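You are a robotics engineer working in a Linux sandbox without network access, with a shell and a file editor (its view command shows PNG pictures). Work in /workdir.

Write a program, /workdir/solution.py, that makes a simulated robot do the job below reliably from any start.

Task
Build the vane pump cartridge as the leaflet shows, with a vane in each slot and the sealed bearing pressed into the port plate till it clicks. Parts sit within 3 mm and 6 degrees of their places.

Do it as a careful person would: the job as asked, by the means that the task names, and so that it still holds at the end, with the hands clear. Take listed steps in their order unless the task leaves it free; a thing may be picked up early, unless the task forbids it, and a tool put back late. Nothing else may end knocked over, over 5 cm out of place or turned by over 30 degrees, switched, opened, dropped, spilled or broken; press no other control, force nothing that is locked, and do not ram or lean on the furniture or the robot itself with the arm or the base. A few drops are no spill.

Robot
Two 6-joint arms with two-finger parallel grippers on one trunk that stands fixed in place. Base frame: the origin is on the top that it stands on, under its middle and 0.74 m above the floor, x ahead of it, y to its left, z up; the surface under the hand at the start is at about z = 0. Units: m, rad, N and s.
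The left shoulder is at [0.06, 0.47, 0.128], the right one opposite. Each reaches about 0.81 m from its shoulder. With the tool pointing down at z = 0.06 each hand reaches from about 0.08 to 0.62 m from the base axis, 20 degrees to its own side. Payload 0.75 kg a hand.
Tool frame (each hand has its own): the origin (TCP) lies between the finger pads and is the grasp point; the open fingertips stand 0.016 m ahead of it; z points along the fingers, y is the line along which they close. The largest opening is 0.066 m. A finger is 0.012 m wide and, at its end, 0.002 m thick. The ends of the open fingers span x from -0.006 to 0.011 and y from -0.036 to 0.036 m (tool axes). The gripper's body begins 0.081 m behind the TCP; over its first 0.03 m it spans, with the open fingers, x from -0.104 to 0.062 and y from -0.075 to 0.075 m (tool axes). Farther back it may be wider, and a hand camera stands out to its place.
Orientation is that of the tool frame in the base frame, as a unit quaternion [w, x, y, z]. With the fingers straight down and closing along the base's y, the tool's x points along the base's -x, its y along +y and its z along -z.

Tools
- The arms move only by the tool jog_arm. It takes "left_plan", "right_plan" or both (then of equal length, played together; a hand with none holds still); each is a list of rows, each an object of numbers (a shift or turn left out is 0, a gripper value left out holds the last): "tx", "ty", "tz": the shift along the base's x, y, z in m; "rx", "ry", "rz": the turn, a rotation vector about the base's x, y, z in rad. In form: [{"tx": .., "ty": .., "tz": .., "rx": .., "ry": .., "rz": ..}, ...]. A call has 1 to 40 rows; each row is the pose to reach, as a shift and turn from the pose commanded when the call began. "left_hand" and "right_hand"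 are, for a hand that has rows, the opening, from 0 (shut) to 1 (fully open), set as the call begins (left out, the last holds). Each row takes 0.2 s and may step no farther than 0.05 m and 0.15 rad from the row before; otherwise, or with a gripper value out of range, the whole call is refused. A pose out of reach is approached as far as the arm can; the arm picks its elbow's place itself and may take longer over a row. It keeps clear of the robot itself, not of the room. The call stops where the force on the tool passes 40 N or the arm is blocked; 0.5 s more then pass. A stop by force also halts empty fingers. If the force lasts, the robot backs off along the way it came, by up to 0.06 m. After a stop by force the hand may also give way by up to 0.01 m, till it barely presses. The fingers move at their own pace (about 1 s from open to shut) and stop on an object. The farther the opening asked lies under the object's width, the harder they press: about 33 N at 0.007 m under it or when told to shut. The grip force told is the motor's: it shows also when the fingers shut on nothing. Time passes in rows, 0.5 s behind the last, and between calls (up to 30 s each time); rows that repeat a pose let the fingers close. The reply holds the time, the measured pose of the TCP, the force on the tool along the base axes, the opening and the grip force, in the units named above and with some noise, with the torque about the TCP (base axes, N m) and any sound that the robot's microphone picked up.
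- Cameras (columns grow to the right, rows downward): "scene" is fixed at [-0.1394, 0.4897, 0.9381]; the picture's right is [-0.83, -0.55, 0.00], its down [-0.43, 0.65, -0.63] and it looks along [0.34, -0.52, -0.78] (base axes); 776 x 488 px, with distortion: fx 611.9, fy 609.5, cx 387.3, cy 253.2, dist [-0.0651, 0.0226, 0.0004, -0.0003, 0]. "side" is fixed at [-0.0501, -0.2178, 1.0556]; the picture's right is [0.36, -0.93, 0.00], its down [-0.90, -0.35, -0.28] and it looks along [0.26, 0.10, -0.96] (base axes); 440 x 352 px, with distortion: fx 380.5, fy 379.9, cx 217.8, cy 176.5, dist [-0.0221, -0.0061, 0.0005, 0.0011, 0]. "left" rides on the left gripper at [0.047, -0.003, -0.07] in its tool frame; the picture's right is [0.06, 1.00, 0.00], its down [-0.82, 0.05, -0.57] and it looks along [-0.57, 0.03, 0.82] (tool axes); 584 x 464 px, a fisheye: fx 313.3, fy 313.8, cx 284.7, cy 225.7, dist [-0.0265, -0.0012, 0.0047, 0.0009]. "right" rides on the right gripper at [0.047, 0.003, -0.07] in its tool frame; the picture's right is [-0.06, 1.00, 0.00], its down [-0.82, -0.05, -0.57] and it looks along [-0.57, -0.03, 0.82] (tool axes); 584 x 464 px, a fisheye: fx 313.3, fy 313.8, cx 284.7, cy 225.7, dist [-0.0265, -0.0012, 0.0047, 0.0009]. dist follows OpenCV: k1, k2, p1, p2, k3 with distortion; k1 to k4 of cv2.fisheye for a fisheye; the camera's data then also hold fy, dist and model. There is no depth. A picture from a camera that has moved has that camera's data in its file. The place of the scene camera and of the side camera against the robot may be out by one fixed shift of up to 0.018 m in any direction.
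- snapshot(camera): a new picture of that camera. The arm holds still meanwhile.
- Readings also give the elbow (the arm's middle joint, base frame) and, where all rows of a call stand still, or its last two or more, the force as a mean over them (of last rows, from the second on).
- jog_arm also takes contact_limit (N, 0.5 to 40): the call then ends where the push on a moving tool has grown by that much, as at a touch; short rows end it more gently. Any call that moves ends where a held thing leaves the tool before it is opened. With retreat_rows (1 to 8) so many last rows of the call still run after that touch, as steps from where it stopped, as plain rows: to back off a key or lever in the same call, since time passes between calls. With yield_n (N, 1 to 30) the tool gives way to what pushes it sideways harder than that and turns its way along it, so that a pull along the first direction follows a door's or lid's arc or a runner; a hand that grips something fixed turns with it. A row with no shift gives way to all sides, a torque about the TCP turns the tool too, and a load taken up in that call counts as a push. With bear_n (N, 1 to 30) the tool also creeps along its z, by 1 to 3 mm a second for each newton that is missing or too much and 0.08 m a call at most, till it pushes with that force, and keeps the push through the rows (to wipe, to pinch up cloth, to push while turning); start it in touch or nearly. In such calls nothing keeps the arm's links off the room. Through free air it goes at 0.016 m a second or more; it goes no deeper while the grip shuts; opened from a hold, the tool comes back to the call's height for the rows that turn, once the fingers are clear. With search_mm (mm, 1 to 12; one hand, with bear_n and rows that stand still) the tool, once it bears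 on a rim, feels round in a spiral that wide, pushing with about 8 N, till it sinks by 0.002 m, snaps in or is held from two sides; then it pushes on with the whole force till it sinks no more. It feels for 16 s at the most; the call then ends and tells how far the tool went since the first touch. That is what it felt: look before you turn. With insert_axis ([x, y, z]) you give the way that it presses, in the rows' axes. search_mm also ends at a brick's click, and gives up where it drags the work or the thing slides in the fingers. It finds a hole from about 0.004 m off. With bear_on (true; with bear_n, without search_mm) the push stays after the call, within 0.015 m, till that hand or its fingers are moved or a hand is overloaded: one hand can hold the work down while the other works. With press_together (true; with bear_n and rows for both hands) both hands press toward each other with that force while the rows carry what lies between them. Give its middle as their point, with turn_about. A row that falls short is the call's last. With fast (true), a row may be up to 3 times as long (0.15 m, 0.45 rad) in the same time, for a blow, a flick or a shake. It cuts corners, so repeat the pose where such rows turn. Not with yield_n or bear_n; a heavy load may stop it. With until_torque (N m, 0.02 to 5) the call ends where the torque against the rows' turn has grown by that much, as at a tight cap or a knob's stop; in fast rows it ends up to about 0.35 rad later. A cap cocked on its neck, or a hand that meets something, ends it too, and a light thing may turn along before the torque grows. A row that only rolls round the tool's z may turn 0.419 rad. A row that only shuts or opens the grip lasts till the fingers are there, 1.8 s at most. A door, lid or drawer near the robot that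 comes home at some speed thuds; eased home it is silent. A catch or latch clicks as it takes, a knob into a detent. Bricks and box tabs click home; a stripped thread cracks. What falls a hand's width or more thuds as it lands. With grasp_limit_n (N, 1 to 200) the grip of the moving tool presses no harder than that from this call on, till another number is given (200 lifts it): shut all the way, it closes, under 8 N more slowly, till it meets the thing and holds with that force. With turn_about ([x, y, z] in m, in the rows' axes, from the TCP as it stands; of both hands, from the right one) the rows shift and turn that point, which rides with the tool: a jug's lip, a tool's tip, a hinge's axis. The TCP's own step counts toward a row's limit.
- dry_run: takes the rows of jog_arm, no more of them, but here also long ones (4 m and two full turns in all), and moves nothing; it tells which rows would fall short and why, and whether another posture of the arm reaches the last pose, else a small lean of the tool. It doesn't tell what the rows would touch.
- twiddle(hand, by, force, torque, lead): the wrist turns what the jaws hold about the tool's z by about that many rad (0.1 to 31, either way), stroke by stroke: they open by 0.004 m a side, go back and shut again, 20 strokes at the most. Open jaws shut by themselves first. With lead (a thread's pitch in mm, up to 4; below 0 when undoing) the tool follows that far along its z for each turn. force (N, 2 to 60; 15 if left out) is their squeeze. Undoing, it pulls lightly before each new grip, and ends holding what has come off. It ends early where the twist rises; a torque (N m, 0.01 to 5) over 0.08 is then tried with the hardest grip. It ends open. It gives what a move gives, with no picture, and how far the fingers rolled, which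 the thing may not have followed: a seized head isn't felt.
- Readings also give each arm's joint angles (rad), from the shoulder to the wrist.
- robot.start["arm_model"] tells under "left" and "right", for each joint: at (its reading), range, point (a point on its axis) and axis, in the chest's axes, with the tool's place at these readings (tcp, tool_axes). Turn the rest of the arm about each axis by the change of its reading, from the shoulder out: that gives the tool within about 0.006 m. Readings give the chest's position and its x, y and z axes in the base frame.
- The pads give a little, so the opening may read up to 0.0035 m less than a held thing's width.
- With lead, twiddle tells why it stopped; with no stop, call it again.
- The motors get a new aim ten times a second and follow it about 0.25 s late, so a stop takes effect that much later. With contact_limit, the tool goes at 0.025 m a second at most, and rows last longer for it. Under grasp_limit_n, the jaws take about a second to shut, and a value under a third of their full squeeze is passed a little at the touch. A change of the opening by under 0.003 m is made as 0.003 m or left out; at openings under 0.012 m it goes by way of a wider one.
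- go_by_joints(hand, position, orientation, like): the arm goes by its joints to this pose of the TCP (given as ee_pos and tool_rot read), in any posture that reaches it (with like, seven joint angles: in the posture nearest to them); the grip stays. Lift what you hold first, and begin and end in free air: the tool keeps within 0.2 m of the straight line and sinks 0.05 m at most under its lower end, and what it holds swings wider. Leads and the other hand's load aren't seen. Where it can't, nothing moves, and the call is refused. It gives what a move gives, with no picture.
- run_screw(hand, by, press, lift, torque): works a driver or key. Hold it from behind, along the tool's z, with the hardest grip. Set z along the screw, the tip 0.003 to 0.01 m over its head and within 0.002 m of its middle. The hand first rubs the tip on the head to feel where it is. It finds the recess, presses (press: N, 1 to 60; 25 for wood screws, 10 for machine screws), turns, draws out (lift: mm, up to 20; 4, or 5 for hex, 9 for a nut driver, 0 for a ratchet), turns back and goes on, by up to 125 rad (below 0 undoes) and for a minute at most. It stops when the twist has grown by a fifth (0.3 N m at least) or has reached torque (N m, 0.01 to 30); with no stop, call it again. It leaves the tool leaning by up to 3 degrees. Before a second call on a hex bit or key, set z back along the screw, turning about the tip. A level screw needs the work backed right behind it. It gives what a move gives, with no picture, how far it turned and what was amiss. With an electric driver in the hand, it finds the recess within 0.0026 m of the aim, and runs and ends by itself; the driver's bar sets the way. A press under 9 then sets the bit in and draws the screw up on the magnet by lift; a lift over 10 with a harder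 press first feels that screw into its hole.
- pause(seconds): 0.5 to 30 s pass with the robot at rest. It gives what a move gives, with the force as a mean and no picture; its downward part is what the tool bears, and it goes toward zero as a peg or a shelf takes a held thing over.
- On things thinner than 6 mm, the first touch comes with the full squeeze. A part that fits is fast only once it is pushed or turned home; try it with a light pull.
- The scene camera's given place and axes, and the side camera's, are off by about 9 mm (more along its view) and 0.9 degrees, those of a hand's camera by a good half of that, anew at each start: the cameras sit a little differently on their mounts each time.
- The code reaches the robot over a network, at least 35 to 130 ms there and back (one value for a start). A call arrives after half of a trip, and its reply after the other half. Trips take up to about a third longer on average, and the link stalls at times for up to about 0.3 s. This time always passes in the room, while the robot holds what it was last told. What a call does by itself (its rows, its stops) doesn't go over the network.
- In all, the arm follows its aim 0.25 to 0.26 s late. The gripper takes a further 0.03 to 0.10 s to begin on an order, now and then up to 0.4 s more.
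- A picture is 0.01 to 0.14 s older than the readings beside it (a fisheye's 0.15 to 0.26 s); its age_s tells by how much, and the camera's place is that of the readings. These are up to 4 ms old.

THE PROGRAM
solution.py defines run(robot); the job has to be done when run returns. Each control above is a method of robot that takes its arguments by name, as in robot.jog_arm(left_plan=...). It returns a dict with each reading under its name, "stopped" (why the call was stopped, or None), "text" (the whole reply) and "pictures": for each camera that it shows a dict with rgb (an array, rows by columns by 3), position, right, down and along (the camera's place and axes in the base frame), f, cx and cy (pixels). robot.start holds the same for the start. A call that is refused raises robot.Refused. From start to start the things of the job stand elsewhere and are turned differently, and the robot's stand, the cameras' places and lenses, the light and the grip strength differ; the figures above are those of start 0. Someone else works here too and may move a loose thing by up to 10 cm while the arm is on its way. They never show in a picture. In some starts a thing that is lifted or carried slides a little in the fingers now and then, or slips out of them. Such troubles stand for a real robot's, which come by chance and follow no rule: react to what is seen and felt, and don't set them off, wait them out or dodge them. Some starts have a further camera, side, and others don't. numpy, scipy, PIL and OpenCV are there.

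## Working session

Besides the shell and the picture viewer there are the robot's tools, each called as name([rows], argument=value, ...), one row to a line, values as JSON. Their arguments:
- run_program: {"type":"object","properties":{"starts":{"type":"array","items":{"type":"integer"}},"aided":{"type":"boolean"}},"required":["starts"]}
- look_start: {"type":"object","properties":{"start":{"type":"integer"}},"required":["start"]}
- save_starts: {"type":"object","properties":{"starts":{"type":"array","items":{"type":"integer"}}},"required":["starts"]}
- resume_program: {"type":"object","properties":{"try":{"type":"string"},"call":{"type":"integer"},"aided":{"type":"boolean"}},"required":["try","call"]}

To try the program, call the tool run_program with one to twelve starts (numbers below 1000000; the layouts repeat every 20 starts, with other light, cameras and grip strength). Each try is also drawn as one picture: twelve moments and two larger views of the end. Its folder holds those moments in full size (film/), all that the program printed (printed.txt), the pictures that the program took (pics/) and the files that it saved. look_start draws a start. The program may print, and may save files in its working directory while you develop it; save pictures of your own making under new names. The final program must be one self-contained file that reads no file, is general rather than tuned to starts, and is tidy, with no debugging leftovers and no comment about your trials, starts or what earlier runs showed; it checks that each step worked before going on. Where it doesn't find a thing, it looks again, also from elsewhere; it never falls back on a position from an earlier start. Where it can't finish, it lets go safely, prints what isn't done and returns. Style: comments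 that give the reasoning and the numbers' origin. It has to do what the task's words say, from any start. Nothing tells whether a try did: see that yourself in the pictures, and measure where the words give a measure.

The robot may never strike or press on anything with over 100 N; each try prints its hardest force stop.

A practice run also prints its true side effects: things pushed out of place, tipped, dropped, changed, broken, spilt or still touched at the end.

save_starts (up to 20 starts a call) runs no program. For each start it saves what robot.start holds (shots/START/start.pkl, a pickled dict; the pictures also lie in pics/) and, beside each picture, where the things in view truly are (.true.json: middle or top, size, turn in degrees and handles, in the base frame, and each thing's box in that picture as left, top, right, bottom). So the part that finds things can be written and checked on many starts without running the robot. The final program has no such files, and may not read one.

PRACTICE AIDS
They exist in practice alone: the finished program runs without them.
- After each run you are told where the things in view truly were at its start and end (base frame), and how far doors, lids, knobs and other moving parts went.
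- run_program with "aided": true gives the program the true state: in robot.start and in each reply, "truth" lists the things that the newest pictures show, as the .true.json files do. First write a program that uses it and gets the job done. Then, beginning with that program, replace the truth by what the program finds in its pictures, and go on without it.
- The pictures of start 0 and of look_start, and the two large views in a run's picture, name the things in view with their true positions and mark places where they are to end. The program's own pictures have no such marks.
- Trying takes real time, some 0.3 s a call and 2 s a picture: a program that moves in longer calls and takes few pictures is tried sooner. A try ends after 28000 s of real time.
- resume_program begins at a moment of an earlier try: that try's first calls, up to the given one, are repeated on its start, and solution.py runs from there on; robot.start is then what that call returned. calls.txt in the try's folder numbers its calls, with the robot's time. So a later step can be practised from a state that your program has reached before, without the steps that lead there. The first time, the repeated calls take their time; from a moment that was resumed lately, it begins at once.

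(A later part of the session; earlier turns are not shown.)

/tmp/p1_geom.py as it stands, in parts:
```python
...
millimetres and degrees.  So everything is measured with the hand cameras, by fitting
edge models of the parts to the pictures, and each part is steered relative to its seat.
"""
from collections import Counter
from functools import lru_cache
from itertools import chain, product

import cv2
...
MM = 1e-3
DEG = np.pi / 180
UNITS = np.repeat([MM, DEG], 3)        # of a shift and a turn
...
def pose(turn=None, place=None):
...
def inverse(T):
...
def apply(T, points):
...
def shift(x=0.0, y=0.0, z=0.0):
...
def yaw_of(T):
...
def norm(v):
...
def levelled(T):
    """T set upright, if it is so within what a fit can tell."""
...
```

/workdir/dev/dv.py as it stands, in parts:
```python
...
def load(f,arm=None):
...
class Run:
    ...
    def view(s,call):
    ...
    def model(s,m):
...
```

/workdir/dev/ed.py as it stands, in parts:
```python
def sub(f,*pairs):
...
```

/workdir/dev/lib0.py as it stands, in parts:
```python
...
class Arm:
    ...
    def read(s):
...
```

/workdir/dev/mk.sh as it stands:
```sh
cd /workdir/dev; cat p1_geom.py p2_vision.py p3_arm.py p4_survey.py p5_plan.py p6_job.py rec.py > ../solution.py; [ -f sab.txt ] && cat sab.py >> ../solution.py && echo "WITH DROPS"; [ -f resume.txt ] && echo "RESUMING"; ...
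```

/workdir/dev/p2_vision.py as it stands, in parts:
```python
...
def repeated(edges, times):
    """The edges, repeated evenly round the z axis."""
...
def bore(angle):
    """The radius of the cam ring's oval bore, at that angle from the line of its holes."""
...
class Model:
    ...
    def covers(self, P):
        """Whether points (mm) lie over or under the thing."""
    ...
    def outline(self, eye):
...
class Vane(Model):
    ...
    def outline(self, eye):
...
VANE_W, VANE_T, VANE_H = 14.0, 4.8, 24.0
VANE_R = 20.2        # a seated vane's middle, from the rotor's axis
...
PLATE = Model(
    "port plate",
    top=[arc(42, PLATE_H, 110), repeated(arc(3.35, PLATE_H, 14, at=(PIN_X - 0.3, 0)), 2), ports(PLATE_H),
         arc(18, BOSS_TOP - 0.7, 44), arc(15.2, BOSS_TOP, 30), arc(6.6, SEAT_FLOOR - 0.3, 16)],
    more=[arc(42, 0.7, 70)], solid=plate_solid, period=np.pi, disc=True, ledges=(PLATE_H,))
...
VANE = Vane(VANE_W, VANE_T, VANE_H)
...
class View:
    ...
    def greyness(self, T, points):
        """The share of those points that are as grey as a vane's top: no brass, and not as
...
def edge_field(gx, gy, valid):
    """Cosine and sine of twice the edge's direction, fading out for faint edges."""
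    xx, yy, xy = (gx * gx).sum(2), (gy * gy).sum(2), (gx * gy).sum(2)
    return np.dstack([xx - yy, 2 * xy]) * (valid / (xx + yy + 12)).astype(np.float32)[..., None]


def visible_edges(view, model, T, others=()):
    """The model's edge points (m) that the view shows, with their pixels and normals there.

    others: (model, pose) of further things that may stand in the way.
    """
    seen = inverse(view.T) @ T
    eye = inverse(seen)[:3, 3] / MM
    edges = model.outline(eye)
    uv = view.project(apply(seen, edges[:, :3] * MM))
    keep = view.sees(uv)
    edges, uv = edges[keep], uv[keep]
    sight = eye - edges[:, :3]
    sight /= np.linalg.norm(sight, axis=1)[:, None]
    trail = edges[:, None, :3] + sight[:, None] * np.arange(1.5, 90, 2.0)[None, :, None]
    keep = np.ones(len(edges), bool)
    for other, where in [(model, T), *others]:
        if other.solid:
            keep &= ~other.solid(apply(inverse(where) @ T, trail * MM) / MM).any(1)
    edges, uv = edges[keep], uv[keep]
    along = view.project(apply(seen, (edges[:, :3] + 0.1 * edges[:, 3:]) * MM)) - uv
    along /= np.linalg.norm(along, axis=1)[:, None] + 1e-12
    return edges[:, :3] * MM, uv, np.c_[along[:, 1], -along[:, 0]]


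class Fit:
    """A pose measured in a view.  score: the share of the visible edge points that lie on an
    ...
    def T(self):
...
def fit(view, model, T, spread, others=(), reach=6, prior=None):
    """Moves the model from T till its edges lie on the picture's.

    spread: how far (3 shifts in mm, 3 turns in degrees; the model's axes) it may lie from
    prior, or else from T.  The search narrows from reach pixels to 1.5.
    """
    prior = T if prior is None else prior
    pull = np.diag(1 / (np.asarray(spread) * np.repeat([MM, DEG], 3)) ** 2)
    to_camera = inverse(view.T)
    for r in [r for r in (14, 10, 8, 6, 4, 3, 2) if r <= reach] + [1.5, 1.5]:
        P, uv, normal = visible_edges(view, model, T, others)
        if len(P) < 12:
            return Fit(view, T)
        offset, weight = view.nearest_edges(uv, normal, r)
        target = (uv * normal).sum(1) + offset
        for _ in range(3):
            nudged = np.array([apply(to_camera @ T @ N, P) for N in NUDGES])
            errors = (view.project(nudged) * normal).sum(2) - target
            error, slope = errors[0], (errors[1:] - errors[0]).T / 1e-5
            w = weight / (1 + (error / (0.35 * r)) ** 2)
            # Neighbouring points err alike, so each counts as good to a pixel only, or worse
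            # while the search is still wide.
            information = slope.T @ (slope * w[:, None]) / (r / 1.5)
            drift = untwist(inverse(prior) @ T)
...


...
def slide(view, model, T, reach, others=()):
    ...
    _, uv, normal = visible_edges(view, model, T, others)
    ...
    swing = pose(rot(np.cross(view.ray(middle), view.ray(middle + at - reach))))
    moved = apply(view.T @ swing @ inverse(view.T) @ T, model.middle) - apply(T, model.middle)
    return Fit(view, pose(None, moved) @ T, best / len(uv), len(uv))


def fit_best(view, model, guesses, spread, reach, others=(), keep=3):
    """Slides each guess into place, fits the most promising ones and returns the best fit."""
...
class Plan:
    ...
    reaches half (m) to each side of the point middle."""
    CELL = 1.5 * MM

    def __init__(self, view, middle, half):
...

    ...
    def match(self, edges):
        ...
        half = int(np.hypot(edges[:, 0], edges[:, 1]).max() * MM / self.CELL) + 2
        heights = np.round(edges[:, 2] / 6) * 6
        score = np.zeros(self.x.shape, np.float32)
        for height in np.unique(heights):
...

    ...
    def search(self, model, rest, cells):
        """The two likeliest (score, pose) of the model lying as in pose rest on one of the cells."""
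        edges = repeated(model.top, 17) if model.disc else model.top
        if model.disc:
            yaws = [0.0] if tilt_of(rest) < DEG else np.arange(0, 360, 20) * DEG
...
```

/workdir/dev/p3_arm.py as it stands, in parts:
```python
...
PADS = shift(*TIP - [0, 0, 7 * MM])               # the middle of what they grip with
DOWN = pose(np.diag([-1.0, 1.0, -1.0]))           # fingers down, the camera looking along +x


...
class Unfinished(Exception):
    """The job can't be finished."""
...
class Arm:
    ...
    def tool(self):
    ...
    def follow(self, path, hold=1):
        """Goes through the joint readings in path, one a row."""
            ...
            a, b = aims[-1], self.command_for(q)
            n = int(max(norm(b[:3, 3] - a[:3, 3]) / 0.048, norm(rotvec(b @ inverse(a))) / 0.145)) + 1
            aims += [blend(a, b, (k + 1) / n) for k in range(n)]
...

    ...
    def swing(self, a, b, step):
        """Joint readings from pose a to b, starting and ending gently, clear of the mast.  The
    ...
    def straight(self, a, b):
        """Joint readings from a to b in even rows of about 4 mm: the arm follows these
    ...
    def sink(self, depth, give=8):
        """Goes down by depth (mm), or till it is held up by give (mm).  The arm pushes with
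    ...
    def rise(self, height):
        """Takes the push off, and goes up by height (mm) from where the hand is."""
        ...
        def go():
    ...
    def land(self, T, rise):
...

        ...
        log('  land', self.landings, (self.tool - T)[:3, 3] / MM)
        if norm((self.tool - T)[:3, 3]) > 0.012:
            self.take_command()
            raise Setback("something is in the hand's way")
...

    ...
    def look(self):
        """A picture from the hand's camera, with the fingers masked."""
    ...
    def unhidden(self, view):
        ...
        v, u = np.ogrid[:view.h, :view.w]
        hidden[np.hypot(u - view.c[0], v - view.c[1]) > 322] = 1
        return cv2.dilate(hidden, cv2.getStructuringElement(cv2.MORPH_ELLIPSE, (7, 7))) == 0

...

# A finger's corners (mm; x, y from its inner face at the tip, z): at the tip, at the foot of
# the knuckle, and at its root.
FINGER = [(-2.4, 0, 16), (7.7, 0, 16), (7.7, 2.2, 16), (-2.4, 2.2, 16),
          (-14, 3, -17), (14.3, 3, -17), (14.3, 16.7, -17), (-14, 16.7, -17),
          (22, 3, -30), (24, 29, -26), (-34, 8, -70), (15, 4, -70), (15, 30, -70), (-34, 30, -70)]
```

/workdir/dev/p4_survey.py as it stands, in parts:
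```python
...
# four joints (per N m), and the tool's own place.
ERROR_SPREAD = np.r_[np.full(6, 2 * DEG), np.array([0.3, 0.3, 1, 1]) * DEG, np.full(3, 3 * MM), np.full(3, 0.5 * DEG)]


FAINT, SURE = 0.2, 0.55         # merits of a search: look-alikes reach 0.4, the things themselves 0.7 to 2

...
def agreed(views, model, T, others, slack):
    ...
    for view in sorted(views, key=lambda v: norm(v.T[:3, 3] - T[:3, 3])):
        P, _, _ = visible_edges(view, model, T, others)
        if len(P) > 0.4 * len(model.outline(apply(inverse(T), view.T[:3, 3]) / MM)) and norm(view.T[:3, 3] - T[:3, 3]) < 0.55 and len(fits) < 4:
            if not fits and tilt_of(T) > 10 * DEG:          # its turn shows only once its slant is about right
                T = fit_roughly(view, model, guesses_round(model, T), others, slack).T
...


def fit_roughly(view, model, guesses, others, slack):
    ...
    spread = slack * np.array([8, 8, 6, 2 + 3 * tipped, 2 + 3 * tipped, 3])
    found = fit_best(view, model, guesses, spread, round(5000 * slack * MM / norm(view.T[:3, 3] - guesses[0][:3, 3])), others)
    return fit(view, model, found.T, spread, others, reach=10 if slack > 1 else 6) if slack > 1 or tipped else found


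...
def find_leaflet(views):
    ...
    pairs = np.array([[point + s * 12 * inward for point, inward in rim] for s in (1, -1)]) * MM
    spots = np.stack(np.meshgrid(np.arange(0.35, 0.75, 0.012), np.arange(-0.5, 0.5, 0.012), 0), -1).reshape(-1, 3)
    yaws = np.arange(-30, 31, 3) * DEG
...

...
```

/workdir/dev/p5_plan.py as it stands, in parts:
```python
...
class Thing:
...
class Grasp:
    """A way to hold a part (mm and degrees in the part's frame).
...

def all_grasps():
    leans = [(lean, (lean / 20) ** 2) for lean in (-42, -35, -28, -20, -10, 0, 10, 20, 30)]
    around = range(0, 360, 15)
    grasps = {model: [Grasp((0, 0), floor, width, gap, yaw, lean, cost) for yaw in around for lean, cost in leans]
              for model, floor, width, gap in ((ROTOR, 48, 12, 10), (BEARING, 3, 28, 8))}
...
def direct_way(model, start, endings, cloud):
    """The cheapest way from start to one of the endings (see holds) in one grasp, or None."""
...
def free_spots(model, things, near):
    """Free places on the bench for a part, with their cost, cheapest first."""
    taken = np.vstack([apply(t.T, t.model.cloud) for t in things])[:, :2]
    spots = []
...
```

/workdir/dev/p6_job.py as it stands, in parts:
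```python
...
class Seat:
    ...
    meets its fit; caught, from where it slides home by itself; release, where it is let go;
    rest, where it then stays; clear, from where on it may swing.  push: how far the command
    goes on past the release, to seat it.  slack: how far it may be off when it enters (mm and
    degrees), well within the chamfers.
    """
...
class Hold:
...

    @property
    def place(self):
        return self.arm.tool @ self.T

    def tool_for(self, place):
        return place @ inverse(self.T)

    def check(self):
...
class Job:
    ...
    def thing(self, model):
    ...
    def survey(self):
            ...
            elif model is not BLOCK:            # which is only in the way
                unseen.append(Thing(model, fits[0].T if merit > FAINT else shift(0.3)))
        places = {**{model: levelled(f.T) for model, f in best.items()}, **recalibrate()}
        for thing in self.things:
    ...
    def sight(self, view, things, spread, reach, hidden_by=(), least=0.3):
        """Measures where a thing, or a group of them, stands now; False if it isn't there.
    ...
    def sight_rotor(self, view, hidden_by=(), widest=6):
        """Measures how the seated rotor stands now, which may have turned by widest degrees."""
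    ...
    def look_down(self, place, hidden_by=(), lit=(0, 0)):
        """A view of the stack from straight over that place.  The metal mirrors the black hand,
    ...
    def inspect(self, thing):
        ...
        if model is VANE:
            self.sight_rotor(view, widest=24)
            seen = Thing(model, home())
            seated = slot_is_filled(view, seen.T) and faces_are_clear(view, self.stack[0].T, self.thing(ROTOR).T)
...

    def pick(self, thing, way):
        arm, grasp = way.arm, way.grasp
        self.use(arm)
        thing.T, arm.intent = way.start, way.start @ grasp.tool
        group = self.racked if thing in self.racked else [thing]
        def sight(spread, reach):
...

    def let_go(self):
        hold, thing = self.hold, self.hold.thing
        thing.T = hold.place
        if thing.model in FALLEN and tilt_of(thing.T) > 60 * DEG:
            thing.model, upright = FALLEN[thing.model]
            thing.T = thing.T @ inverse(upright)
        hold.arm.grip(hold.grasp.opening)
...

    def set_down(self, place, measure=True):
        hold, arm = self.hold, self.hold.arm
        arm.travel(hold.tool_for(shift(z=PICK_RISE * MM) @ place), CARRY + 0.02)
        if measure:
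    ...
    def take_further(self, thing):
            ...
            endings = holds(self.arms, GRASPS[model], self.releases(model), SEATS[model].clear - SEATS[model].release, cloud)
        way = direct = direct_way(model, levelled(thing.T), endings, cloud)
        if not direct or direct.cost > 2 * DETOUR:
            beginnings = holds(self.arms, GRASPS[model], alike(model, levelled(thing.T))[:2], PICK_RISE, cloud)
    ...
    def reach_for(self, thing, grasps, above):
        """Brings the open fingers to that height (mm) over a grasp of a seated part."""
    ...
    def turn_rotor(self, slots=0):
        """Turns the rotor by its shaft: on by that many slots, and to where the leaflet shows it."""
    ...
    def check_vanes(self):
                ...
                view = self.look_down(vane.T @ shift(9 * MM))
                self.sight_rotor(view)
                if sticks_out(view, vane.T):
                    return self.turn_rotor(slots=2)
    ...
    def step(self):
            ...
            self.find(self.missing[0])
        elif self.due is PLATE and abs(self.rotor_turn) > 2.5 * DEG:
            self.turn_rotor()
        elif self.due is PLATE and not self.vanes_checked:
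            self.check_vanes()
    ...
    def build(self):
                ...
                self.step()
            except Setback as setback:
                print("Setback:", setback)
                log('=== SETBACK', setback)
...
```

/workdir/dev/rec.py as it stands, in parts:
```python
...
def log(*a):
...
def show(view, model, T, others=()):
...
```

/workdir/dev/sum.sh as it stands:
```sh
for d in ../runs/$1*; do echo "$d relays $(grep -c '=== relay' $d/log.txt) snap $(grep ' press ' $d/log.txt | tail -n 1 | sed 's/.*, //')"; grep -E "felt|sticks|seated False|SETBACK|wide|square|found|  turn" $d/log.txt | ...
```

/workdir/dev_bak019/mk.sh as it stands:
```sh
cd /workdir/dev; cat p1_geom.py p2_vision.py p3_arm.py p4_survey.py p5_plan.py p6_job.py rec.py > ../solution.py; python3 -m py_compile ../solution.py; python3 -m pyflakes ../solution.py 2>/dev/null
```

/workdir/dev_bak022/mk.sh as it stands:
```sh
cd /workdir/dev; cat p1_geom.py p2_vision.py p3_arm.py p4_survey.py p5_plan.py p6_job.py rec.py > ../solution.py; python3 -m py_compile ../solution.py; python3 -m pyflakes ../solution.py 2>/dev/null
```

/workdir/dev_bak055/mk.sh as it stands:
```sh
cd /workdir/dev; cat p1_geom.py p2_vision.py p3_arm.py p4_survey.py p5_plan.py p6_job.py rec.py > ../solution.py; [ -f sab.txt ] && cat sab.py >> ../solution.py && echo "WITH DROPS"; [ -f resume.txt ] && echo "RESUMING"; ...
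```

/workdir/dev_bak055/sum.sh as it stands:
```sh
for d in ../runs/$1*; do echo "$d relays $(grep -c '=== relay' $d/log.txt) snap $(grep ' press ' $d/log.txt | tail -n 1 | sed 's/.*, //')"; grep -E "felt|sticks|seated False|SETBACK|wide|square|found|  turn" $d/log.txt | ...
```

```bash
cd /workdir/dev; grep -c "" p1_geom.py; grep -n "^def \|^class " p1_geom.py | tail -3; PYTHONPATH=. python3 - <<'E'
from ed import sub
sub('p1_geom.py',
('''edge models of the parts to the pictures, and each part is steered relative to its seat.
"""''','''edge models of the parts to the pictures, and each part is steered relative to its seat.

Job.step holds the plan: look round and calibrate, fit each part in the leaflet's order, look
down on it to see that it sits, and at last press the bearing till it clicks.  A part that has
moved or slipped out is searched for again.
"""'''))
sub('p2_vision.py',
('''    moved = apply(view.T @ swing @ inverse(view.T) @ T, model.middle) - apply(T, model.middle)
    return Fit(view, pose(None, moved) @ T, best / len(uv), len(uv))''',
'''    change = apply(view.T @ swing @ inverse(view.T) @ T, model.middle) - apply(T, model.middle)
    return Fit(view, pose(None, change) @ T, best / len(uv), len(uv))'''),
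('''    pull = np.diag(1 / (np.asarray(spread) * np.repeat([MM, DEG], 3)) ** 2)''','''    pull = np.diag(1 / (spread * UNITS) ** 2)'''),
('''    CELL = 1.5 * MM
''','''    CELL = 1.5 * MM                 # about a pixel, seen from the stations
'''),
('''        heights = np.round(edges[:, 2] / 6) * 6
''','''        heights = np.round(edges[:, 2] / 6) * 6             # 3 mm of height shift an edge by a cell or two
'''),
('''        edges = repeated(model.top, 17) if model.disc else model.top
''','''        # A round part's edges are smeared round its axis, so that one stencil serves for all its turns.
        edges = repeated(model.top, 17) if model.disc else model.top
'''),
('''    """Cosine and sine of twice the edge's direction, fading out for faint edges."""''',
 '''    """Cosine and sine of twice the edge's direction, fading out for edges as faint as the grain."""'''),
('''        trail = edges[:, None, :3]''','''        trail = edges[:, None, :3]''') if False else
('''    trail = edges[:, None, :3] + sight[:, None] * np.arange(1.5, 90, 2.0)[None, :, None]
''','''    # Each line of sight is followed for 90 mm, past the tallest thing, in steps thinner than any wall.
    trail = edges[:, None, :3] + sight[:, None] * np.arange(1.5, 90, 2.0)[None, :, None]
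'''))
FING='''# A finger's corners (mm; x, y from its inner face at the tip, z): at the tip, at the foot of
# the knuckle, and at its root.
FINGER = [(-2.4, 0, 16), (7.7, 0, 16), (7.7, 2.2, 16), (-2.4, 2.2, 16),
          (-14, 3, -17), (14.3, 3, -17), (14.3, 16.7, -17), (-14, 16.7, -17),
          (22, 3, -30), (24, 29, -26), (-34, 8, -70), (15, 4, -70), (15, 30, -70), (-34, 30, -70)]
'''
sub('p3_arm.py',
('\n\n'+FING,''),
('''DOWN = pose(np.diag([-1.0, 1.0, -1.0]))           # fingers down, the camera looking along +x
''','''DOWN = pose(np.diag([-1.0, 1.0, -1.0]))           # fingers down, the camera looking along +x
'''+FING.replace("at its root.","at its root, from its outline in the hand's pictures.")),
('''            n = int(max(norm(b[:3, 3] - a[:3, 3]) / 0.048,''','''            # A row may step 0.05 m and 0.15 rad.
            n = int(max(norm(b[:3, 3] - a[:3, 3]) / 0.048,'''),
('''        if norm((self.tool - T)[:3, 3]) > 0.012:
''','''        if norm((self.tool - T)[:3, 3]) > 0.012:            # twice what load and friction explain
'''),
('''        hidden[np.hypot(u - view.c[0], v - view.c[1]) > 322] = 1
''','''        hidden[np.hypot(u - view.c[0], v - view.c[1]) > 322] = 1         # px: where the pictures turn black
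'''))
sub('p4_survey.py',
('''np.full(3, 0.5 * DEG)]


FAINT''','''np.full(3, 0.5 * DEG)]
FAINT'''),
('''        P, _, _ = visible_edges(view, model, T, others)
        if len(P) > 0.4 * len(model.outline(apply(inverse(T), view.T[:3, 3]) / MM)) and norm(view.T[:3, 3] - T[:3, 3]) < 0.55 and len(fits) < 4:
''','''        eye = apply(inverse(T), view.T[:3, 3])
        if len(fits) == 4 or norm(eye) > 0.55:              # from there on, a vane is under 3 pixels thick
            continue
        if len(visible_edges(view, model, T, others)[0]) > 0.4 * len(model.outline(eye / MM)):
'''),
('''    found = fit_best(view, model, guesses, spread, round(5000 * slack * MM / norm(view.T[:3, 3] - guesses[0][:3, 3])), others)
''','''    reach = round(slack * 16 * MM * view.f[0] / norm(view.T[:3, 3] - guesses[0][:3, 3]))         # twice that, in pixels
    found = fit_best(view, model, guesses, spread, reach, others)
'''),
('''    spots = np.stack(np.meshgrid(np.arange(0.35''','''    # It stands to be read: beyond the parts, and facing the robot.
    spots = np.stack(np.meshgrid(np.arange(0.35'''))
sub('p5_plan.py',
('''def all_grasps():
    leans =''','''def all_grasps():
    """For each model, the ways to hold it.  A lean of 20 degrees is the unit of all costs."""
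    leans ='''),
('''    grasps = {model: [Grasp((0, 0), floor, width, gap, yaw, lean, cost) for yaw''','''    # The rotor is taken by its shaft, 10 mm over its face, and the bearing by its outer race.
    grasps = {model: [Grasp((0, 0), floor, width, gap, yaw, lean, cost) for yaw'''),
('''    """Free places on the bench for a part, with their cost, cheapest first."""
''','''    """Free places on the bench for a part, with their cost, cheapest first.  The open fingers
    need 35 mm round it."""
'''))
sub('p6_job.py',
('''rest, where it then stays; clear, from where on it may swing.  push: how far the command
    goes on past the release, to seat it.  slack: how far it may be off when it enters (mm and
    degrees), well within the chamfers.''','''rest, where it then stays; clear, from where on it may swing, 9 mm or more over what is
    there.  push: how far the command goes on past the release, to seat it.  slack: how far it
    may be off when it enters (mm and degrees), well within the chamfers.'''),
('''                unseen.append(Thing(model, fits[0].T if merit > FAINT else shift(0.3)))
''','''                # The search for it begins at the faint likeness, or else in the middle of the bench.
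                unseen.append(Thing(model, fits[0].T if merit > FAINT else shift(0.3)))
'''),
('''    def pick(self, thing, way):
''','''    def pick(self, thing, way):
        """Looks at the part on the way down, lands round it till the fingers stand right to about
        a millimetre, lifts it, and measures how it is held."""
'''),
('''    def let_go(self):
''','''    def let_go(self):
        """Opens the fingers; the part is taken to stay where they held it."""
'''),
('''    def set_down(self, place, measure=True):
''','''    def set_down(self, place, measure=True):
        """Lowers the held part till the bench holds the hand up, and lets go."""
'''),
('''        hold, thing = self.hold, self.hold.thing
        try:
            hold.check()
''','''        hold, thing = self.hold, self.hold.thing
        self.vanes_checked = False          # if it has fallen, it may have hit the rotor
        try:
            hold.check()
'''),
('''        way = direct = direct_way(model, levelled(thing.T), endings, cloud)
''','''        # A plate that has fallen on the stack goes to the bench first, for a look at what it covers.
        way = direct = direct_way(model, levelled(thing.T), endings, cloud) if model is not PLATE or self.vanes_checked else None
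'''),
('''                self.sight_rotor(view)
                if sticks_out''','''                self.sight_rotor(view, widest=24)
                if sticks_out'''),
('''    @property
    def clicked(self):''','''    @property
    def about_to_cover(self):
        """Whether the plate goes on next, and lies clear of the rotor and the vanes."""
        return self.due is PLATE and norm((self.thing(PLATE).T - self.stack[0].T)[:2, 3]) > 0.075

    @property
    def clicked(self):'''),
('''        elif self.due is PLATE and abs(self.rotor_turn) > 2.5 * DEG:
            self.turn_rotor()
        elif self.due is PLATE and not self.vanes_checked:''','''        elif self.about_to_cover and abs(self.rotor_turn) > 2.5 * DEG:          # well within the task's 6
            self.turn_rotor()
        elif self.about_to_cover and not self.vanes_checked:'''),
('''            except Setback as setback:
                print("Setback:", setback)''','''            except (Setback, np.linalg.LinAlgError) as setback:         # the latter from a fit on too few edges
                print("Setback:", setback)'''))
E
sh mk.sh; python3 - <<'E'
print(5000*1e-3, 16e-3*313.3)
E
tail -n 5 p3_arm.py; head -n 8 p4_survey.py
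```

```text
103
89:def rigid(T):
95:def levelled(T):
100:def blend(A, B, t):
5.0 5.0128
        if found.score < 0.82:          # the true place scores over 0.9, one that fits in part up to 0.75
            return False
        self.mount = inverse(found.T) @ self.mount
        return True



# --------------------------------------------------------------------------------------
# Finding the things, and calibrating the arms on them
# --------------------------------------------------------------------------------------

# How far the entries of Arm.errors are expected to lie from zero: joint offsets, the give of
# four joints (per N m), and the tool's own place.
```

```bash
cd /workdir/dev; python3 - <<'E'
s=open('p3_arm.py').read().rstrip('\n')+'\n'; open('p3_arm.py','w').write(s)
import pickle,os
d=pickle.load(open('/workdir/runs/054_start201/state_441.pkl','rb')); d['job']['vanes_checked']=False
os.makedirs('/tmp/st',exist_ok=True); pickle.dump(d,open('/tmp/st/state_441.pkl','wb'))
E
echo /tmp/st/state_441.pkl > resume.txt; sh mk.sh; sed -n '/^def agreed/,/^def peaks/p' p4_survey.py
```

```text
RESUMING
def agreed(views, model, T, others, slack):
    """Fits a guess in the nearest views that show much of it; the best fit comes first."""
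    fits = []
    for view in sorted(views, key=lambda v: norm(v.T[:3, 3] - T[:3, 3])):
        eye = apply(inverse(T), view.T[:3, 3])
        if len(fits) == 4 or norm(eye) > 0.55:              # from there on, a vane is under 3 pixels thick
            continue
        if len(visible_edges(view, model, T, others)[0]) > 0.4 * len(model.outline(eye / MM)):
            if not fits and tilt_of(T) > 10 * DEG:          # its turn shows only once its slant is about right
                T = fit_roughly(view, model, guesses_round(model, T), others, slack).T
            fits.append(fit_roughly(view, model, [T] if fits else guesses_round(model, T), others, slack))
            T = fits[0].T
    return sorted(fits, key=lambda f: -f.score)


def fit_roughly(view, model, guesses, others, slack):
    """slack: 1 where the arm is calibrated (good to 8 mm and 2 degrees), 3 before that."""
    tipped = tilt_of(guesses[0]) > 10 * DEG             # which way, the search tells only roughly
    spread = slack * np.array([8, 8, 6, 2 + 3 * tipped, 2 + 3 * tipped, 3])
    reach = round(slack * 16 * MM * view.f[0] / norm(view.T[:3, 3] - guesses[0][:3, 3]))         # twice that, in pixels
    found = fit_best(view, model, guesses, spread, reach, others)
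    return fit(view, model, found.T, spread, others, reach=10 if slack > 1 else 6) if slack > 1 or tipped else found


def peaks(view, response, least, apart, most):
```

resume_program(try="054_start201", call=441)

```text
start 201: the program ran to its end; ended at 1494 s after 141 calls; force stops 0; side effects: none; picture: runs/056_start201/film.png
truly, at the start (base frame, m): cam ring middle [0.343, 0.204, 0.012], turned -156.0 degrees; slotted rotor middle [0.184, 0.051, 0.036], turned -18.0 degrees; carbon vane middle [0.271, -0.125, 0.016], turned -11.0 degrees; carbon vane middle [0.265, -0.156, 0.016], turned -11.0 degrees; carbon vane middle [0.259, -0.188, 0.016], turned -11.0 degrees; carbon vane middle [0.252, -0.219, 0.016], turned -11.0 degrees; carbon vane middle [0.246, -0.25, 0.016], turned -11.0 degrees; carbon vane middle [0.239, -0.282, 0.016], turned -11.0 degrees; port plate middle [0.376, -0.09, 0.01], turned 80.0 degrees; sealed bearing middle [0.424, -0.331, 0.005], turned 16.0 degrees; vane rack middle [0.255, -0.203, 0.006], turned -101.0 degrees; leaflet middle [0.627, 0.144, 0.133], turned -88.0 degrees; rotor block middle [0.32, 0.335, 0.008], turned -90.0 degrees
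truly, at the end (base frame, m): cam ring middle [0.285, 0.05, 0.058], turned -90.0 degrees; slotted rotor middle [0.285, 0.05, 0.068], turned 151.0 degrees; carbon vane middle [0.268, 0.059, 0.058], turned 151.0 degrees; port plate middle [0.285, 0.05, 0.08], turned 90.0 degrees; sealed bearing middle [0.285, 0.05, 0.09], turned -165.0 degrees; rotor block middle [0.32, 0.335, 0.008], turned -90.0 degrees; vane rack middle [0.253, -0.211, 0.006], turned -102.0 degrees
Done: all parts are seen in their seats, and the bearing has clicked home.
```

```bash
cd /workdir/dev; rm -f resume.txt sab.txt; sh mk.sh; df -h /workdir | tail -1
```

```text
/dev/vda        252G  8.2G   73G  11% /
```

run_program(starts=[1000,1001,1002,1003,1004,1005])

```text
start 1000: the program ran to its end; ended at 825 s after 372 calls; force stops 0; side effects: none; picture: runs/057_start1000/film.png
truly, at the start (base frame, m): cam ring middle [0.161, 0.188, 0.012], turned 87.0 degrees; slotted rotor middle [0.391, 0.188, 0.036], turned 44.0 degrees; carbon vane middle [0.204, -0.12, 0.016], turned -30.0 degrees; carbon vane middle [0.188, -0.148, 0.016], turned -30.0 degrees; carbon vane middle [0.172, -0.175, 0.016], turned -30.0 degrees; carbon vane middle [0.156, -0.203, 0.016], turned -30.0 degrees; carbon vane middle [0.14, -0.231, 0.016], turned -30.0 degrees; carbon vane middle [0.124, -0.258, 0.016], turned -30.0 degrees; port plate middle [0.358, -0.176, 0.01], turned 64.0 degrees; sealed bearing middle [0.343, -0.375, 0.005], turned -66.0 degrees; vane rack middle [0.164, -0.189, 0.006], turned -120.0 degrees; rotor block middle [0.27, 0.285, 0.008], turned -90.0 degrees; leaflet middle [0.565, -0.081, 0.133], turned -92.0 degrees
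truly, at the end (base frame, m): cam ring middle [0.235, 0.0, 0.058], turned -90.0 degrees; slotted rotor middle [0.235, 0.0, 0.068], turned -147.0 degrees; carbon vane middle [0.234, 0.022, 0.058], turned -88.0 degrees; carbon vane middle [0.251, 0.01, 0.058], turned -147.0 degrees; carbon vane middle [0.217, 0.009, 0.058], turned -28.0 degrees; carbon vane middle [0.236, -0.02, 0.058], turned 93.0 degrees; carbon vane middle [0.253, -0.009, 0.058], turned 153.0 degrees; carbon vane middle [0.218, -0.01, 0.058], turned 32.0 degrees; port plate middle [0.235, 0.0, 0.08], turned 90.0 degrees; sealed bearing middle [0.235, 0.0, 0.09], turned 114.0 degrees; rotor block middle [0.27, 0.285, 0.008], turned -90.0 degrees; vane rack middle [0.162, -0.195, 0.006], turned -120.0 degrees
Done: all parts are seen in their seats, and the bearing has clicked home.

start 1001: the program ran to its end; ended at 1017 s after 452 calls; force stops 0; side effects: none; picture: runs/057_start1001/film.png
truly, at the start (base frame, m): cam ring middle [0.343, 0.204, 0.012], turned -156.0 degrees; slotted rotor middle [0.184, 0.051, 0.036], turned -18.0 degrees; carbon vane middle [0.271, -0.125, 0.016], turned -11.0 degrees; carbon vane middle [0.265, -0.156, 0.016], turned -11.0 degrees; carbon vane middle [0.259, -0.188, 0.016], turned -11.0 degrees; carbon vane middle [0.252, -0.219, 0.016], turned -11.0 degrees; carbon vane middle [0.246, -0.25, 0.016], turned -11.0 degrees; carbon vane middle [0.239, -0.282, 0.016], turned -11.0 degrees; port plate middle [0.376, -0.09, 0.01], turned 80.0 degrees; sealed bearing middle [0.424, -0.331, 0.005], turned 16.0 degrees; vane rack middle [0.255, -0.203, 0.006], turned -101.0 degrees; rotor block middle [0.32, 0.335, 0.008], turned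 -90.0 degrees; leaflet middle [0.627, 0.144, 0.133], turned -88.0 degrees
truly, at the end (base frame, m): cam ring middle [0.285, 0.05, 0.058], turned -90.0 degrees; slotted rotor middle [0.285, 0.05, 0.068], turned -88.0 degrees; carbon vane middle [0.302, 0.041, 0.058], turned 152.0 degrees; carbon vane middle [0.268, 0.059, 0.058], turned 151.0 degrees; carbon vane middle [0.302, 0.061, 0.058], turned -148.0 degrees; carbon vane middle [0.268, 0.039, 0.058], turned 32.0 degrees; port plate middle [0.285, 0.05, 0.08], turned 90.0 degrees; sealed bearing middle [0.285, 0.05, 0.09], turned -166.0 degrees; rotor block middle [0.32, 0.335, 0.008], turned -90.0 degrees; vane rack middle [0.253, -0.21, 0.006], turned -101.0 degrees
Done: all parts are seen in their seats, and the bearing has clicked home.

start 1002: the program ran to its end; ended at 1176 s after 477 calls; force stops 0; side effects: none; picture: runs/057_start1002/film.png
truly, at the start (base frame, m): cam ring middle [0.446, 0.18, 0.012], turned 104.0 degrees; slotted rotor middle [0.348, 0.325, 0.033], turned 54.0 degrees; carbon vane middle [0.242, -0.094, 0.016], turned 8.0 degrees; carbon vane middle [0.246, -0.126, 0.016], turned 8.0 degrees; carbon vane middle [0.25, -0.158, 0.016], turned 8.0 degrees; carbon vane middle [0.255, -0.189, 0.016], turned 8.0 degrees; carbon vane middle [0.259, -0.221, 0.016], turned 8.0 degrees; carbon vane middle [0.263, -0.253, 0.016], turned 8.0 degrees; port plate middle [0.262, 0.212, 0.01], turned 97.0 degrees; sealed bearing middle [0.141, 0.066, 0.005], turned -15.0 degrees; vane rack middle [0.253, -0.173, 0.006], turned -82.0 degrees; rotor block middle [0.271, 0.324, 0.008], turned -93.0 degrees; leaflet middle [0.627, 0.139, 0.133], turned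 -92.0 degrees
truly, at the end (base frame, m): cam ring middle [0.285, 0.05, 0.058], turned 90.0 degrees; slotted rotor middle [0.285, 0.05, 0.068], turned 90.0 degrees; carbon vane middle [0.267, 0.06, 0.058], turned -30.0 degrees; port plate middle [0.285, 0.05, 0.08], turned 90.0 degrees; sealed bearing middle [0.285, 0.05, 0.09], turned -44.0 degrees; rotor block middle [0.271, 0.324, 0.008], turned -93.0 degrees; vane rack middle [0.251, -0.178, 0.006], turned -83.0 degrees
Done: all parts are seen in their seats, and the bearing has clicked home.

start 1003: the program ran to its end; ended at 798 s after 359 calls; force stops 0; side effects: none; picture: runs/057_start1003/film.png
truly, at the start (base frame, m): cam ring middle [0.381, 0.166, 0.012], turned 141.0 degrees; slotted rotor middle [0.091, 0.033, 0.036], turned -7.0 degrees; carbon vane middle [0.195, -0.137, 0.016], turned 24.0 degrees; carbon vane middle [0.208, -0.167, 0.016], turned 24.0 degrees; carbon vane middle [0.221, -0.196, 0.016], turned 24.0 degrees; carbon vane middle [0.234, -0.225, 0.016], turned 24.0 degrees; carbon vane middle [0.247, -0.254, 0.016], turned 24.0 degrees; carbon vane middle [0.26, -0.284, 0.016], turned 24.0 degrees; port plate middle [0.399, -0.033, 0.01], turned -155.0 degrees; sealed bearing middle [0.107, -0.203, 0.005], turned 42.0 degrees; vane rack middle [0.227, -0.211, 0.006], turned -66.0 degrees; leaflet middle [0.587, 0.106, 0.133], turned -92.0 degrees; rotor block middle [0.27, 0.285, 0.008], turned -90.0 degrees
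truly, at the end (base frame, m): cam ring middle [0.235, 0.0, 0.058], turned 90.0 degrees; slotted rotor middle [0.235, 0.0, 0.068], turned 148.0 degrees; carbon vane middle [0.236, 0.019, 0.058], turned -91.0 degrees; carbon vane middle [0.252, 0.009, 0.058], turned -152.0 degrees; carbon vane middle [0.218, 0.01, 0.058], turned -32.0 degrees; carbon vane middle [0.234, -0.022, 0.058], turned 88.0 degrees; carbon vane middle [0.252, -0.011, 0.058], turned -32.0 degrees; carbon vane middle [0.217, -0.01, 0.058], turned 30.0 degrees; port plate middle [0.235, 0.0, 0.08], turned 90.0 degrees; sealed bearing middle [0.235, 0.0, 0.09], turned 43.0 degrees; rotor block middle [0.27, 0.285, 0.008], turned -90.0 degrees; vane rack middle [0.225, -0.215, 0.006], turned -66.0 degrees
Done: all parts are seen in their seats, and the bearing has clicked home.

start 1004: the program ran to its end; ended at 1016 s after 453 calls; force stops 0; side effects: none; picture: runs/057_start1004/film.png
truly, at the start (base frame, m): cam ring middle [0.4, 0.196, 0.012], turned -69.0 degrees; slotted rotor middle [0.176, 0.246, 0.036], turned 110.0 degrees; carbon vane middle [0.297, -0.124, 0.016], turned -12.0 degrees; carbon vane middle [0.29, -0.155, 0.016], turned -12.0 degrees; carbon vane middle [0.283, -0.187, 0.016], turned -12.0 degrees; carbon vane middle [0.276, -0.218, 0.016], turned -12.0 degrees; carbon vane middle [0.27, -0.249, 0.016], turned -12.0 degrees; carbon vane middle [0.263, -0.281, 0.016], turned -12.0 degrees; port plate middle [0.396, -0.104, 0.01], turned 53.0 degrees; sealed bearing middle [0.398, 0.054, 0.005], turned 66.0 degrees; vane rack middle [0.28, -0.202, 0.006], turned -102.0 degrees; leaflet middle [0.589, -0.055, 0.133], turned -89.0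 degrees; rotor block middle [0.32, 0.335, 0.008], turned -90.0 degrees
truly, at the end (base frame, m): cam ring middle [0.285, 0.05, 0.058], turned -90.0 degrees; slotted rotor middle [0.285, 0.05, 0.068], turned -30.0 degrees; carbon vane middle [0.268, 0.06, 0.058], turned -30.0 degrees; carbon vane middle [0.268, 0.04, 0.058], turned 30.0 degrees; port plate middle [0.285, 0.05, 0.08], turned 90.0 degrees; sealed bearing middle [0.285, 0.05, 0.09], turned -9.0 degrees; rotor block middle [0.32, 0.335, 0.008], turned -90.0 degrees; vane rack middle [0.277, -0.203, 0.006], turned -103.0 degrees
Setback: the cam ring is not where it was
Done: all parts are seen in their seats, and the bearing has clicked home.

start 1005: the program ran to its end; ended at 749 s after 353 calls; force stops 0; side effects: none; picture: runs/057_start1005/film.png
truly, at the start (base frame, m): cam ring middle [0.376, -0.079, 0.012], turned -102.0 degrees; slotted rotor middle [0.382, 0.189, 0.036], turned 91.0 degrees; carbon vane middle [0.155, -0.253, 0.016], turned 35.0 degrees; carbon vane middle [0.174, -0.28, 0.016], turned 35.0 degrees; carbon vane middle [0.192, -0.306, 0.016], turned 35.0 degrees; carbon vane middle [0.21, -0.332, 0.016], turned 35.0 degrees; carbon vane middle [0.228, -0.358, 0.016], turned 35.0 degrees; carbon vane middle [0.246, -0.385, 0.016], turned 35.0 degrees; port plate middle [0.012, -0.143, 0.01], turned -44.0 degrees; sealed bearing middle [0.427, -0.205, 0.005], turned -154.0 degrees; vane rack middle [0.201, -0.319, 0.006], turned -55.0 degrees; rotor block middle [0.27, 0.185, 0.008], turned -90.0 degrees
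truly, at the end (base frame, m): cam ring middle [0.235, -0.1, 0.058], turned 90.0 degrees; slotted rotor middle [0.235, -0.1, 0.068], turned 28.0 degrees; carbon vane middle [0.218, -0.089, 0.058], turned 148.0 degrees; carbon vane middle [0.252, -0.09, 0.058], turned -152.0 degrees; carbon vane middle [0.217, -0.11, 0.058], turned 28.0 degrees; carbon vane middle [0.252, -0.11, 0.058], turned 149.0 degrees; carbon vane middle [0.235, -0.122, 0.058], turned 89.0 degrees; carbon vane middle [0.236, -0.077, 0.058], turned -92.0 degrees; port plate middle [0.235, -0.1, 0.08], turned 90.0 degrees; sealed bearing middle [0.235, -0.1, 0.09], turned -154.0 degrees; vane rack middle [0.199, -0.322, 0.006], turned -55.0 degrees; rotor block middle [0.27, 0.185, 0.008], turned -90.0 degrees
Done: all parts are seen in their seats, and the bearing has clicked home.
```

```bash
cd /workdir/dev; sh sum.sh 057; grep -h "sticks r" ../runs/0[45]*/log.txt | awk '{print $NF}' | sort -n | tr '\n' ' '
```

```text
../runs/057_start1000 relays 0 snap 26.0]
[54]   wide 0.55 0.56
[282]    sticks r 19.7
[285]    sticks r 22.6
../runs/057_start1001 relays 4 snap 26.2]
[361]    sticks r 19.7
[364]    sticks r 19.2
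../runs/057_start1002 relays 4 snap 30.7]
[84] === found rotor [26.8  26.98 38.  ] merit 1.34 [334.32 323.14   3.21  -2.28  32.43 -10.03]
[400]    sticks r 21.5
[403]    sticks r 19.5
../runs/057_start1003 relays 0 snap 23.0]
[51] === found bearing [13.95 14.   10.  ] merit 1.72 [ 110.51 -201.41   -4.79   -1.05   -0.07   -0.01]
[279]    sticks r 21.4
[282]    sticks r 19.2
../runs/057_start1004 relays 4 snap 22.8]
[48] === SETBACK the cam ring is not where it was
[56] === found cam ring [41.98 42.   24.  ] merit 1.39 [449.61 239.94  -1.47   0.24  -0.47  21.68]
[83]  felt [-2.43 -0.5  17.83  0.19  0.3   0.35]
[85]  felt [-2.79 -0.36  0.31  0.26  1.65 -1.63]
[371]    sticks r 21.0
[374]    sticks r 21.3
[403]  felt [-0.2   0.13 -0.39  0.97  0.11 -0.04]
../runs/057_start1005 relays 0 snap 37.4]
[277]    sticks r 22.5
[280]    sticks r 21.6
None 19.2 19.2 19.2 19.2 19.2 19.2 19.2 19.3 19.3 19.4 19.4 19.4 19.4 19.5 19.5 19.599999999999998 19.599999999999998 19.6 19.6 19.6 19.7 19.7 19.7 19.7 19.7 19.7 19.7 19.8 19.8 19.8 19.8 19.9 19.9 19.9 19.9 20.0 20.0 20.099999999999998 20.2 20.2 20.2 20.299999999999997 20.299999999999997 20.299999999999997 20.3 20.3 20.5 20.599999999999998 20.6 20.7 20.7 20.7 20.7 20.7 20.7 20.7 20.799999999999997 20.799999999999997 20.9 20.9 21.0 21.0 21.0 21.0 21.0 21.1 21.2 21.3 21.4 21.5 21.5 21.6 21.6 21.799999999999997 21.9 21.9 22.099999999999998 22.2 22.2 22.4 22.4 22.5 22.599999999999998 22.6 22.9 23.0 23.0 23.5 
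```

```bash
cd /workdir/dev; cat mx.sh; ls ../runs/057_start1005/state_2[6-9]* ../runs/057_start1000/state_2[6-9]* ../runs/057_start1004/state_3[5-7]* ../runs/057_start1003/state_2[6-9]* | tr '\n' ' '
cat > x6.py <<'E'

# ---- EXPERIMENT: stroke a vane inwards
STROKES = [Grasp((3, 0), VANE_H, 0, 0, 180, lean, ((lean + 15) / 15) ** 2) for lean in range(-35, 21, 5)]
def _radius(view, T):
    return next((round(VANE_R + d, 1) for d in np.arange(-2, 6, .1) if view.greyness(T, [(7 + d, y, 23) for y in (-.8, 0, .8)]) < .5), 99)
def draw_in(self, vane):
    arm, grasp = self.reach_for(vane, STROKES, 4)
    log('=== stroke', arm.side, 'lean %.0f' % (np.arcsin(grasp.tool[2, 0]) / DEG))
    arm.sink(10, give=2)
    off = lambda: (inverse(vane.T) @ arm.tool @ inverse(grasp.tool))[:3, 3] / MM
    log(' pressed', off(), arm.reply[arm.side + '_force'])
    arm.follow(arm.straight(arm.target, shift(*-8 * MM * vane.T[:3, 0]) @ arm.target))
    log(' drawn', off(), arm.reply[arm.side + '_force'])
    show(arm.look(), VANE, vane.T)
    arm.rise(32)
def check_vanes(self):
    for vane in self.stack[3:]:
        if bore(yaw_of(inverse(self.stack[0].T) @ vane.T)) > 31:
            for k in range(3):
                view = self.look_down(vane.T @ shift(9 * MM))
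                self.sight_rotor(view, widest=24)
                r = _radius(view, vane.T); log('=== radius', r, 'turn %.1f' % (self.rotor_turn / DEG))
                if r < 20.5 or k == 2: break
                draw_in(self, vane)
    raise Unfinished('experiment over')
Job.check_vanes = check_vanes
E
```

```text
sh mk.sh; python3 -c "
open('/workdir/solution.py','a').write(open('/workdir/dev/$1').read() % '$2')"
../runs/057_start1000/state_276.pkl ../runs/057_start1000/state_279.pkl ../runs/057_start1000/state_285.pkl ../runs/057_start1003/state_273.pkl ../runs/057_start1003/state_276.pkl ../runs/057_start1003/state_282.pkl ../runs/057_start1004/state_365.pkl ../runs/057_start1004/state_368.pkl ../runs/057_start1004/state_374.pkl ../runs/057_start1005/state_271.pkl ../runs/057_start1005/state_274.pkl ../runs/057_start1005/state_280.pkl 
```

```bash
cd /workdir/dev; echo /workdir/runs/057_start1005/state_274.pkl > resume.txt; sh mk.sh; cat x6.py >> ../solution.py
```

```text
RESUMING
```

resume_program(try="057_start1005", call=274)

```text
start 1005: the program ran to its end; ended at 669 s after 39 calls; force stops 0; side effects: none; picture: runs/058_start1005/film.png
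truly, at the start (base frame, m): cam ring middle [0.376, -0.079, 0.012], turned -102.0 degrees; slotted rotor middle [0.382, 0.189, 0.036], turned 91.0 degrees; carbon vane middle [0.155, -0.253, 0.016], turned 35.0 degrees; carbon vane middle [0.174, -0.28, 0.016], turned 35.0 degrees; carbon vane middle [0.192, -0.306, 0.016], turned 35.0 degrees; carbon vane middle [0.21, -0.332, 0.016], turned 35.0 degrees; carbon vane middle [0.228, -0.358, 0.016], turned 35.0 degrees; carbon vane middle [0.246, -0.385, 0.016], turned 35.0 degrees; port plate middle [0.012, -0.143, 0.01], turned -44.0 degrees; sealed bearing middle [0.427, -0.205, 0.005], turned -154.0 degrees; vane rack middle [0.201, -0.319, 0.006], turned -55.0 degrees; rotor block middle [0.27, 0.185, 0.008], turned -90.0 degrees
truly, at the end (base frame, m): cam ring middle [0.235, -0.1, 0.058], turned 90.0 degrees; slotted rotor middle [0.235, -0.1, 0.068], turned 30.0 degrees; carbon vane middle [0.218, -0.09, 0.058], turned 149.0 degrees; carbon vane middle [0.252, -0.09, 0.058], turned -151.0 degrees; carbon vane middle [0.217, -0.11, 0.058], turned 30.0 degrees; carbon vane middle [0.252, -0.11, 0.058], turned 150.0 degrees; carbon vane middle [0.235, -0.119, 0.058], turned 90.0 degrees; carbon vane middle [0.235, -0.081, 0.058], turned -90.0 degrees; port plate middle [0.012, -0.143, 0.01], turned -44.0 degrees; sealed bearing middle [0.427, -0.205, 0.005], turned -154.0 degrees; vane rack middle [0.199, -0.322, 0.006], turned -55.0 degrees; rotor block middle [0.27, 0.185, 0.008], turned -90.0 degrees
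Not done, as experiment over.  Not fitted: {'port plate': 1, 'bearing': 1}.  The bearing is not pressed home.
```

```bash
cd /workdir/dev; cut -c1-150 ../runs/058_start1005/log.txt | grep -v "sight fix"
```

```text
[3]   rotor ['0.89', '0.90', '0.70', '0.64', '0.62', '0.62', '0.60', '0.56', '0.57'] n 246 [-0.15 -0.46 -0.13 -0.27  0.2   0.12]
[3] === radius 22.6 turn -1.4
[6]  reach off [-12.06   0.31 -26.85   0.01  -0.43   0.63]
[7]   land 0 [0.19 0.68 1.32]
[8]  reach off [-3.11  0.06 -9.38  0.08  0.26  0.36]
[9]   land 1 [0.1  0.04 0.54]
[10]  reach off [-0.28 -0.23 -0.22 -0.36  0.11 -0.14]
[10] === stroke right lean -25
[11]   sink 5.0 lag 1.5 [0.21 0.47] [1.4, 1.8, 5.3]
[12]   sink 3.5 lag 4.7 [0.22 0.39] [3.3, 7.2, 11.5]
[12]  pressed [ 0.27 -0.23  0.54] [3.3, 7.2, 11.5]
[13]  drawn [-4.2  1.4  0.2] [4.1, 14.0, 3.7]
[18]   rotor ['0.86', '0.68', '0.67', '0.64', '0.62', '0.64', '0.63', '0.59', '0.63'] n 246 [-0.49  0.03 -0.13  0.22  0.39  0.76]
[18] === radius 19.3 turn -0.6
[21]   rotor ['0.88', '0.81', '0.71', '0.60', '0.63', '0.61', '0.62', '0.56', '0.54'] n 245 [ 0.23  0.64 -0.02  0.71 -0.39 -0.32]
[21] === radius 21.4 turn -1.0
[25]  reach off [-13.06   2.07 -27.09   0.12  -0.18  -1.01]
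[26]   land 0 [-0.16 -0.38  0.1 ]
[27]  reach off [-3.41  0.5  -8.11  0.1   0.17 -0.11]
[28]   land 1 [0.46 0.15 0.79]
[29]  reach off [-0.63 -0.16 -0.4   0.14  0.09  0.11]
[29] === stroke right lean -25
[30]   sink 5.0 lag 0.7 [0.1  0.03] [1.1, 1.1, 5.5]
[31]   sink 4.3 lag 5.0 [1.18 1.7 ] [1.3, -1.4, 9.2]
[31]  pressed [-2.33  1.22  0.36] [1.3, -1.4, 9.2]
[32]  drawn [-9.04  2.76  0.36] [-2.8, -8.6, 6.1]
[37]   rotor ['0.89', '0.69', '0.86', '0.66', '0.63', '0.64', '0.63', '0.59', '0.58'] n 246 [ 0.33 -0.03 -0.01 -0.19  0.21  0.87]
[37] === radius 19.5 turn -0.1
[39] cpu 3.170609258
```

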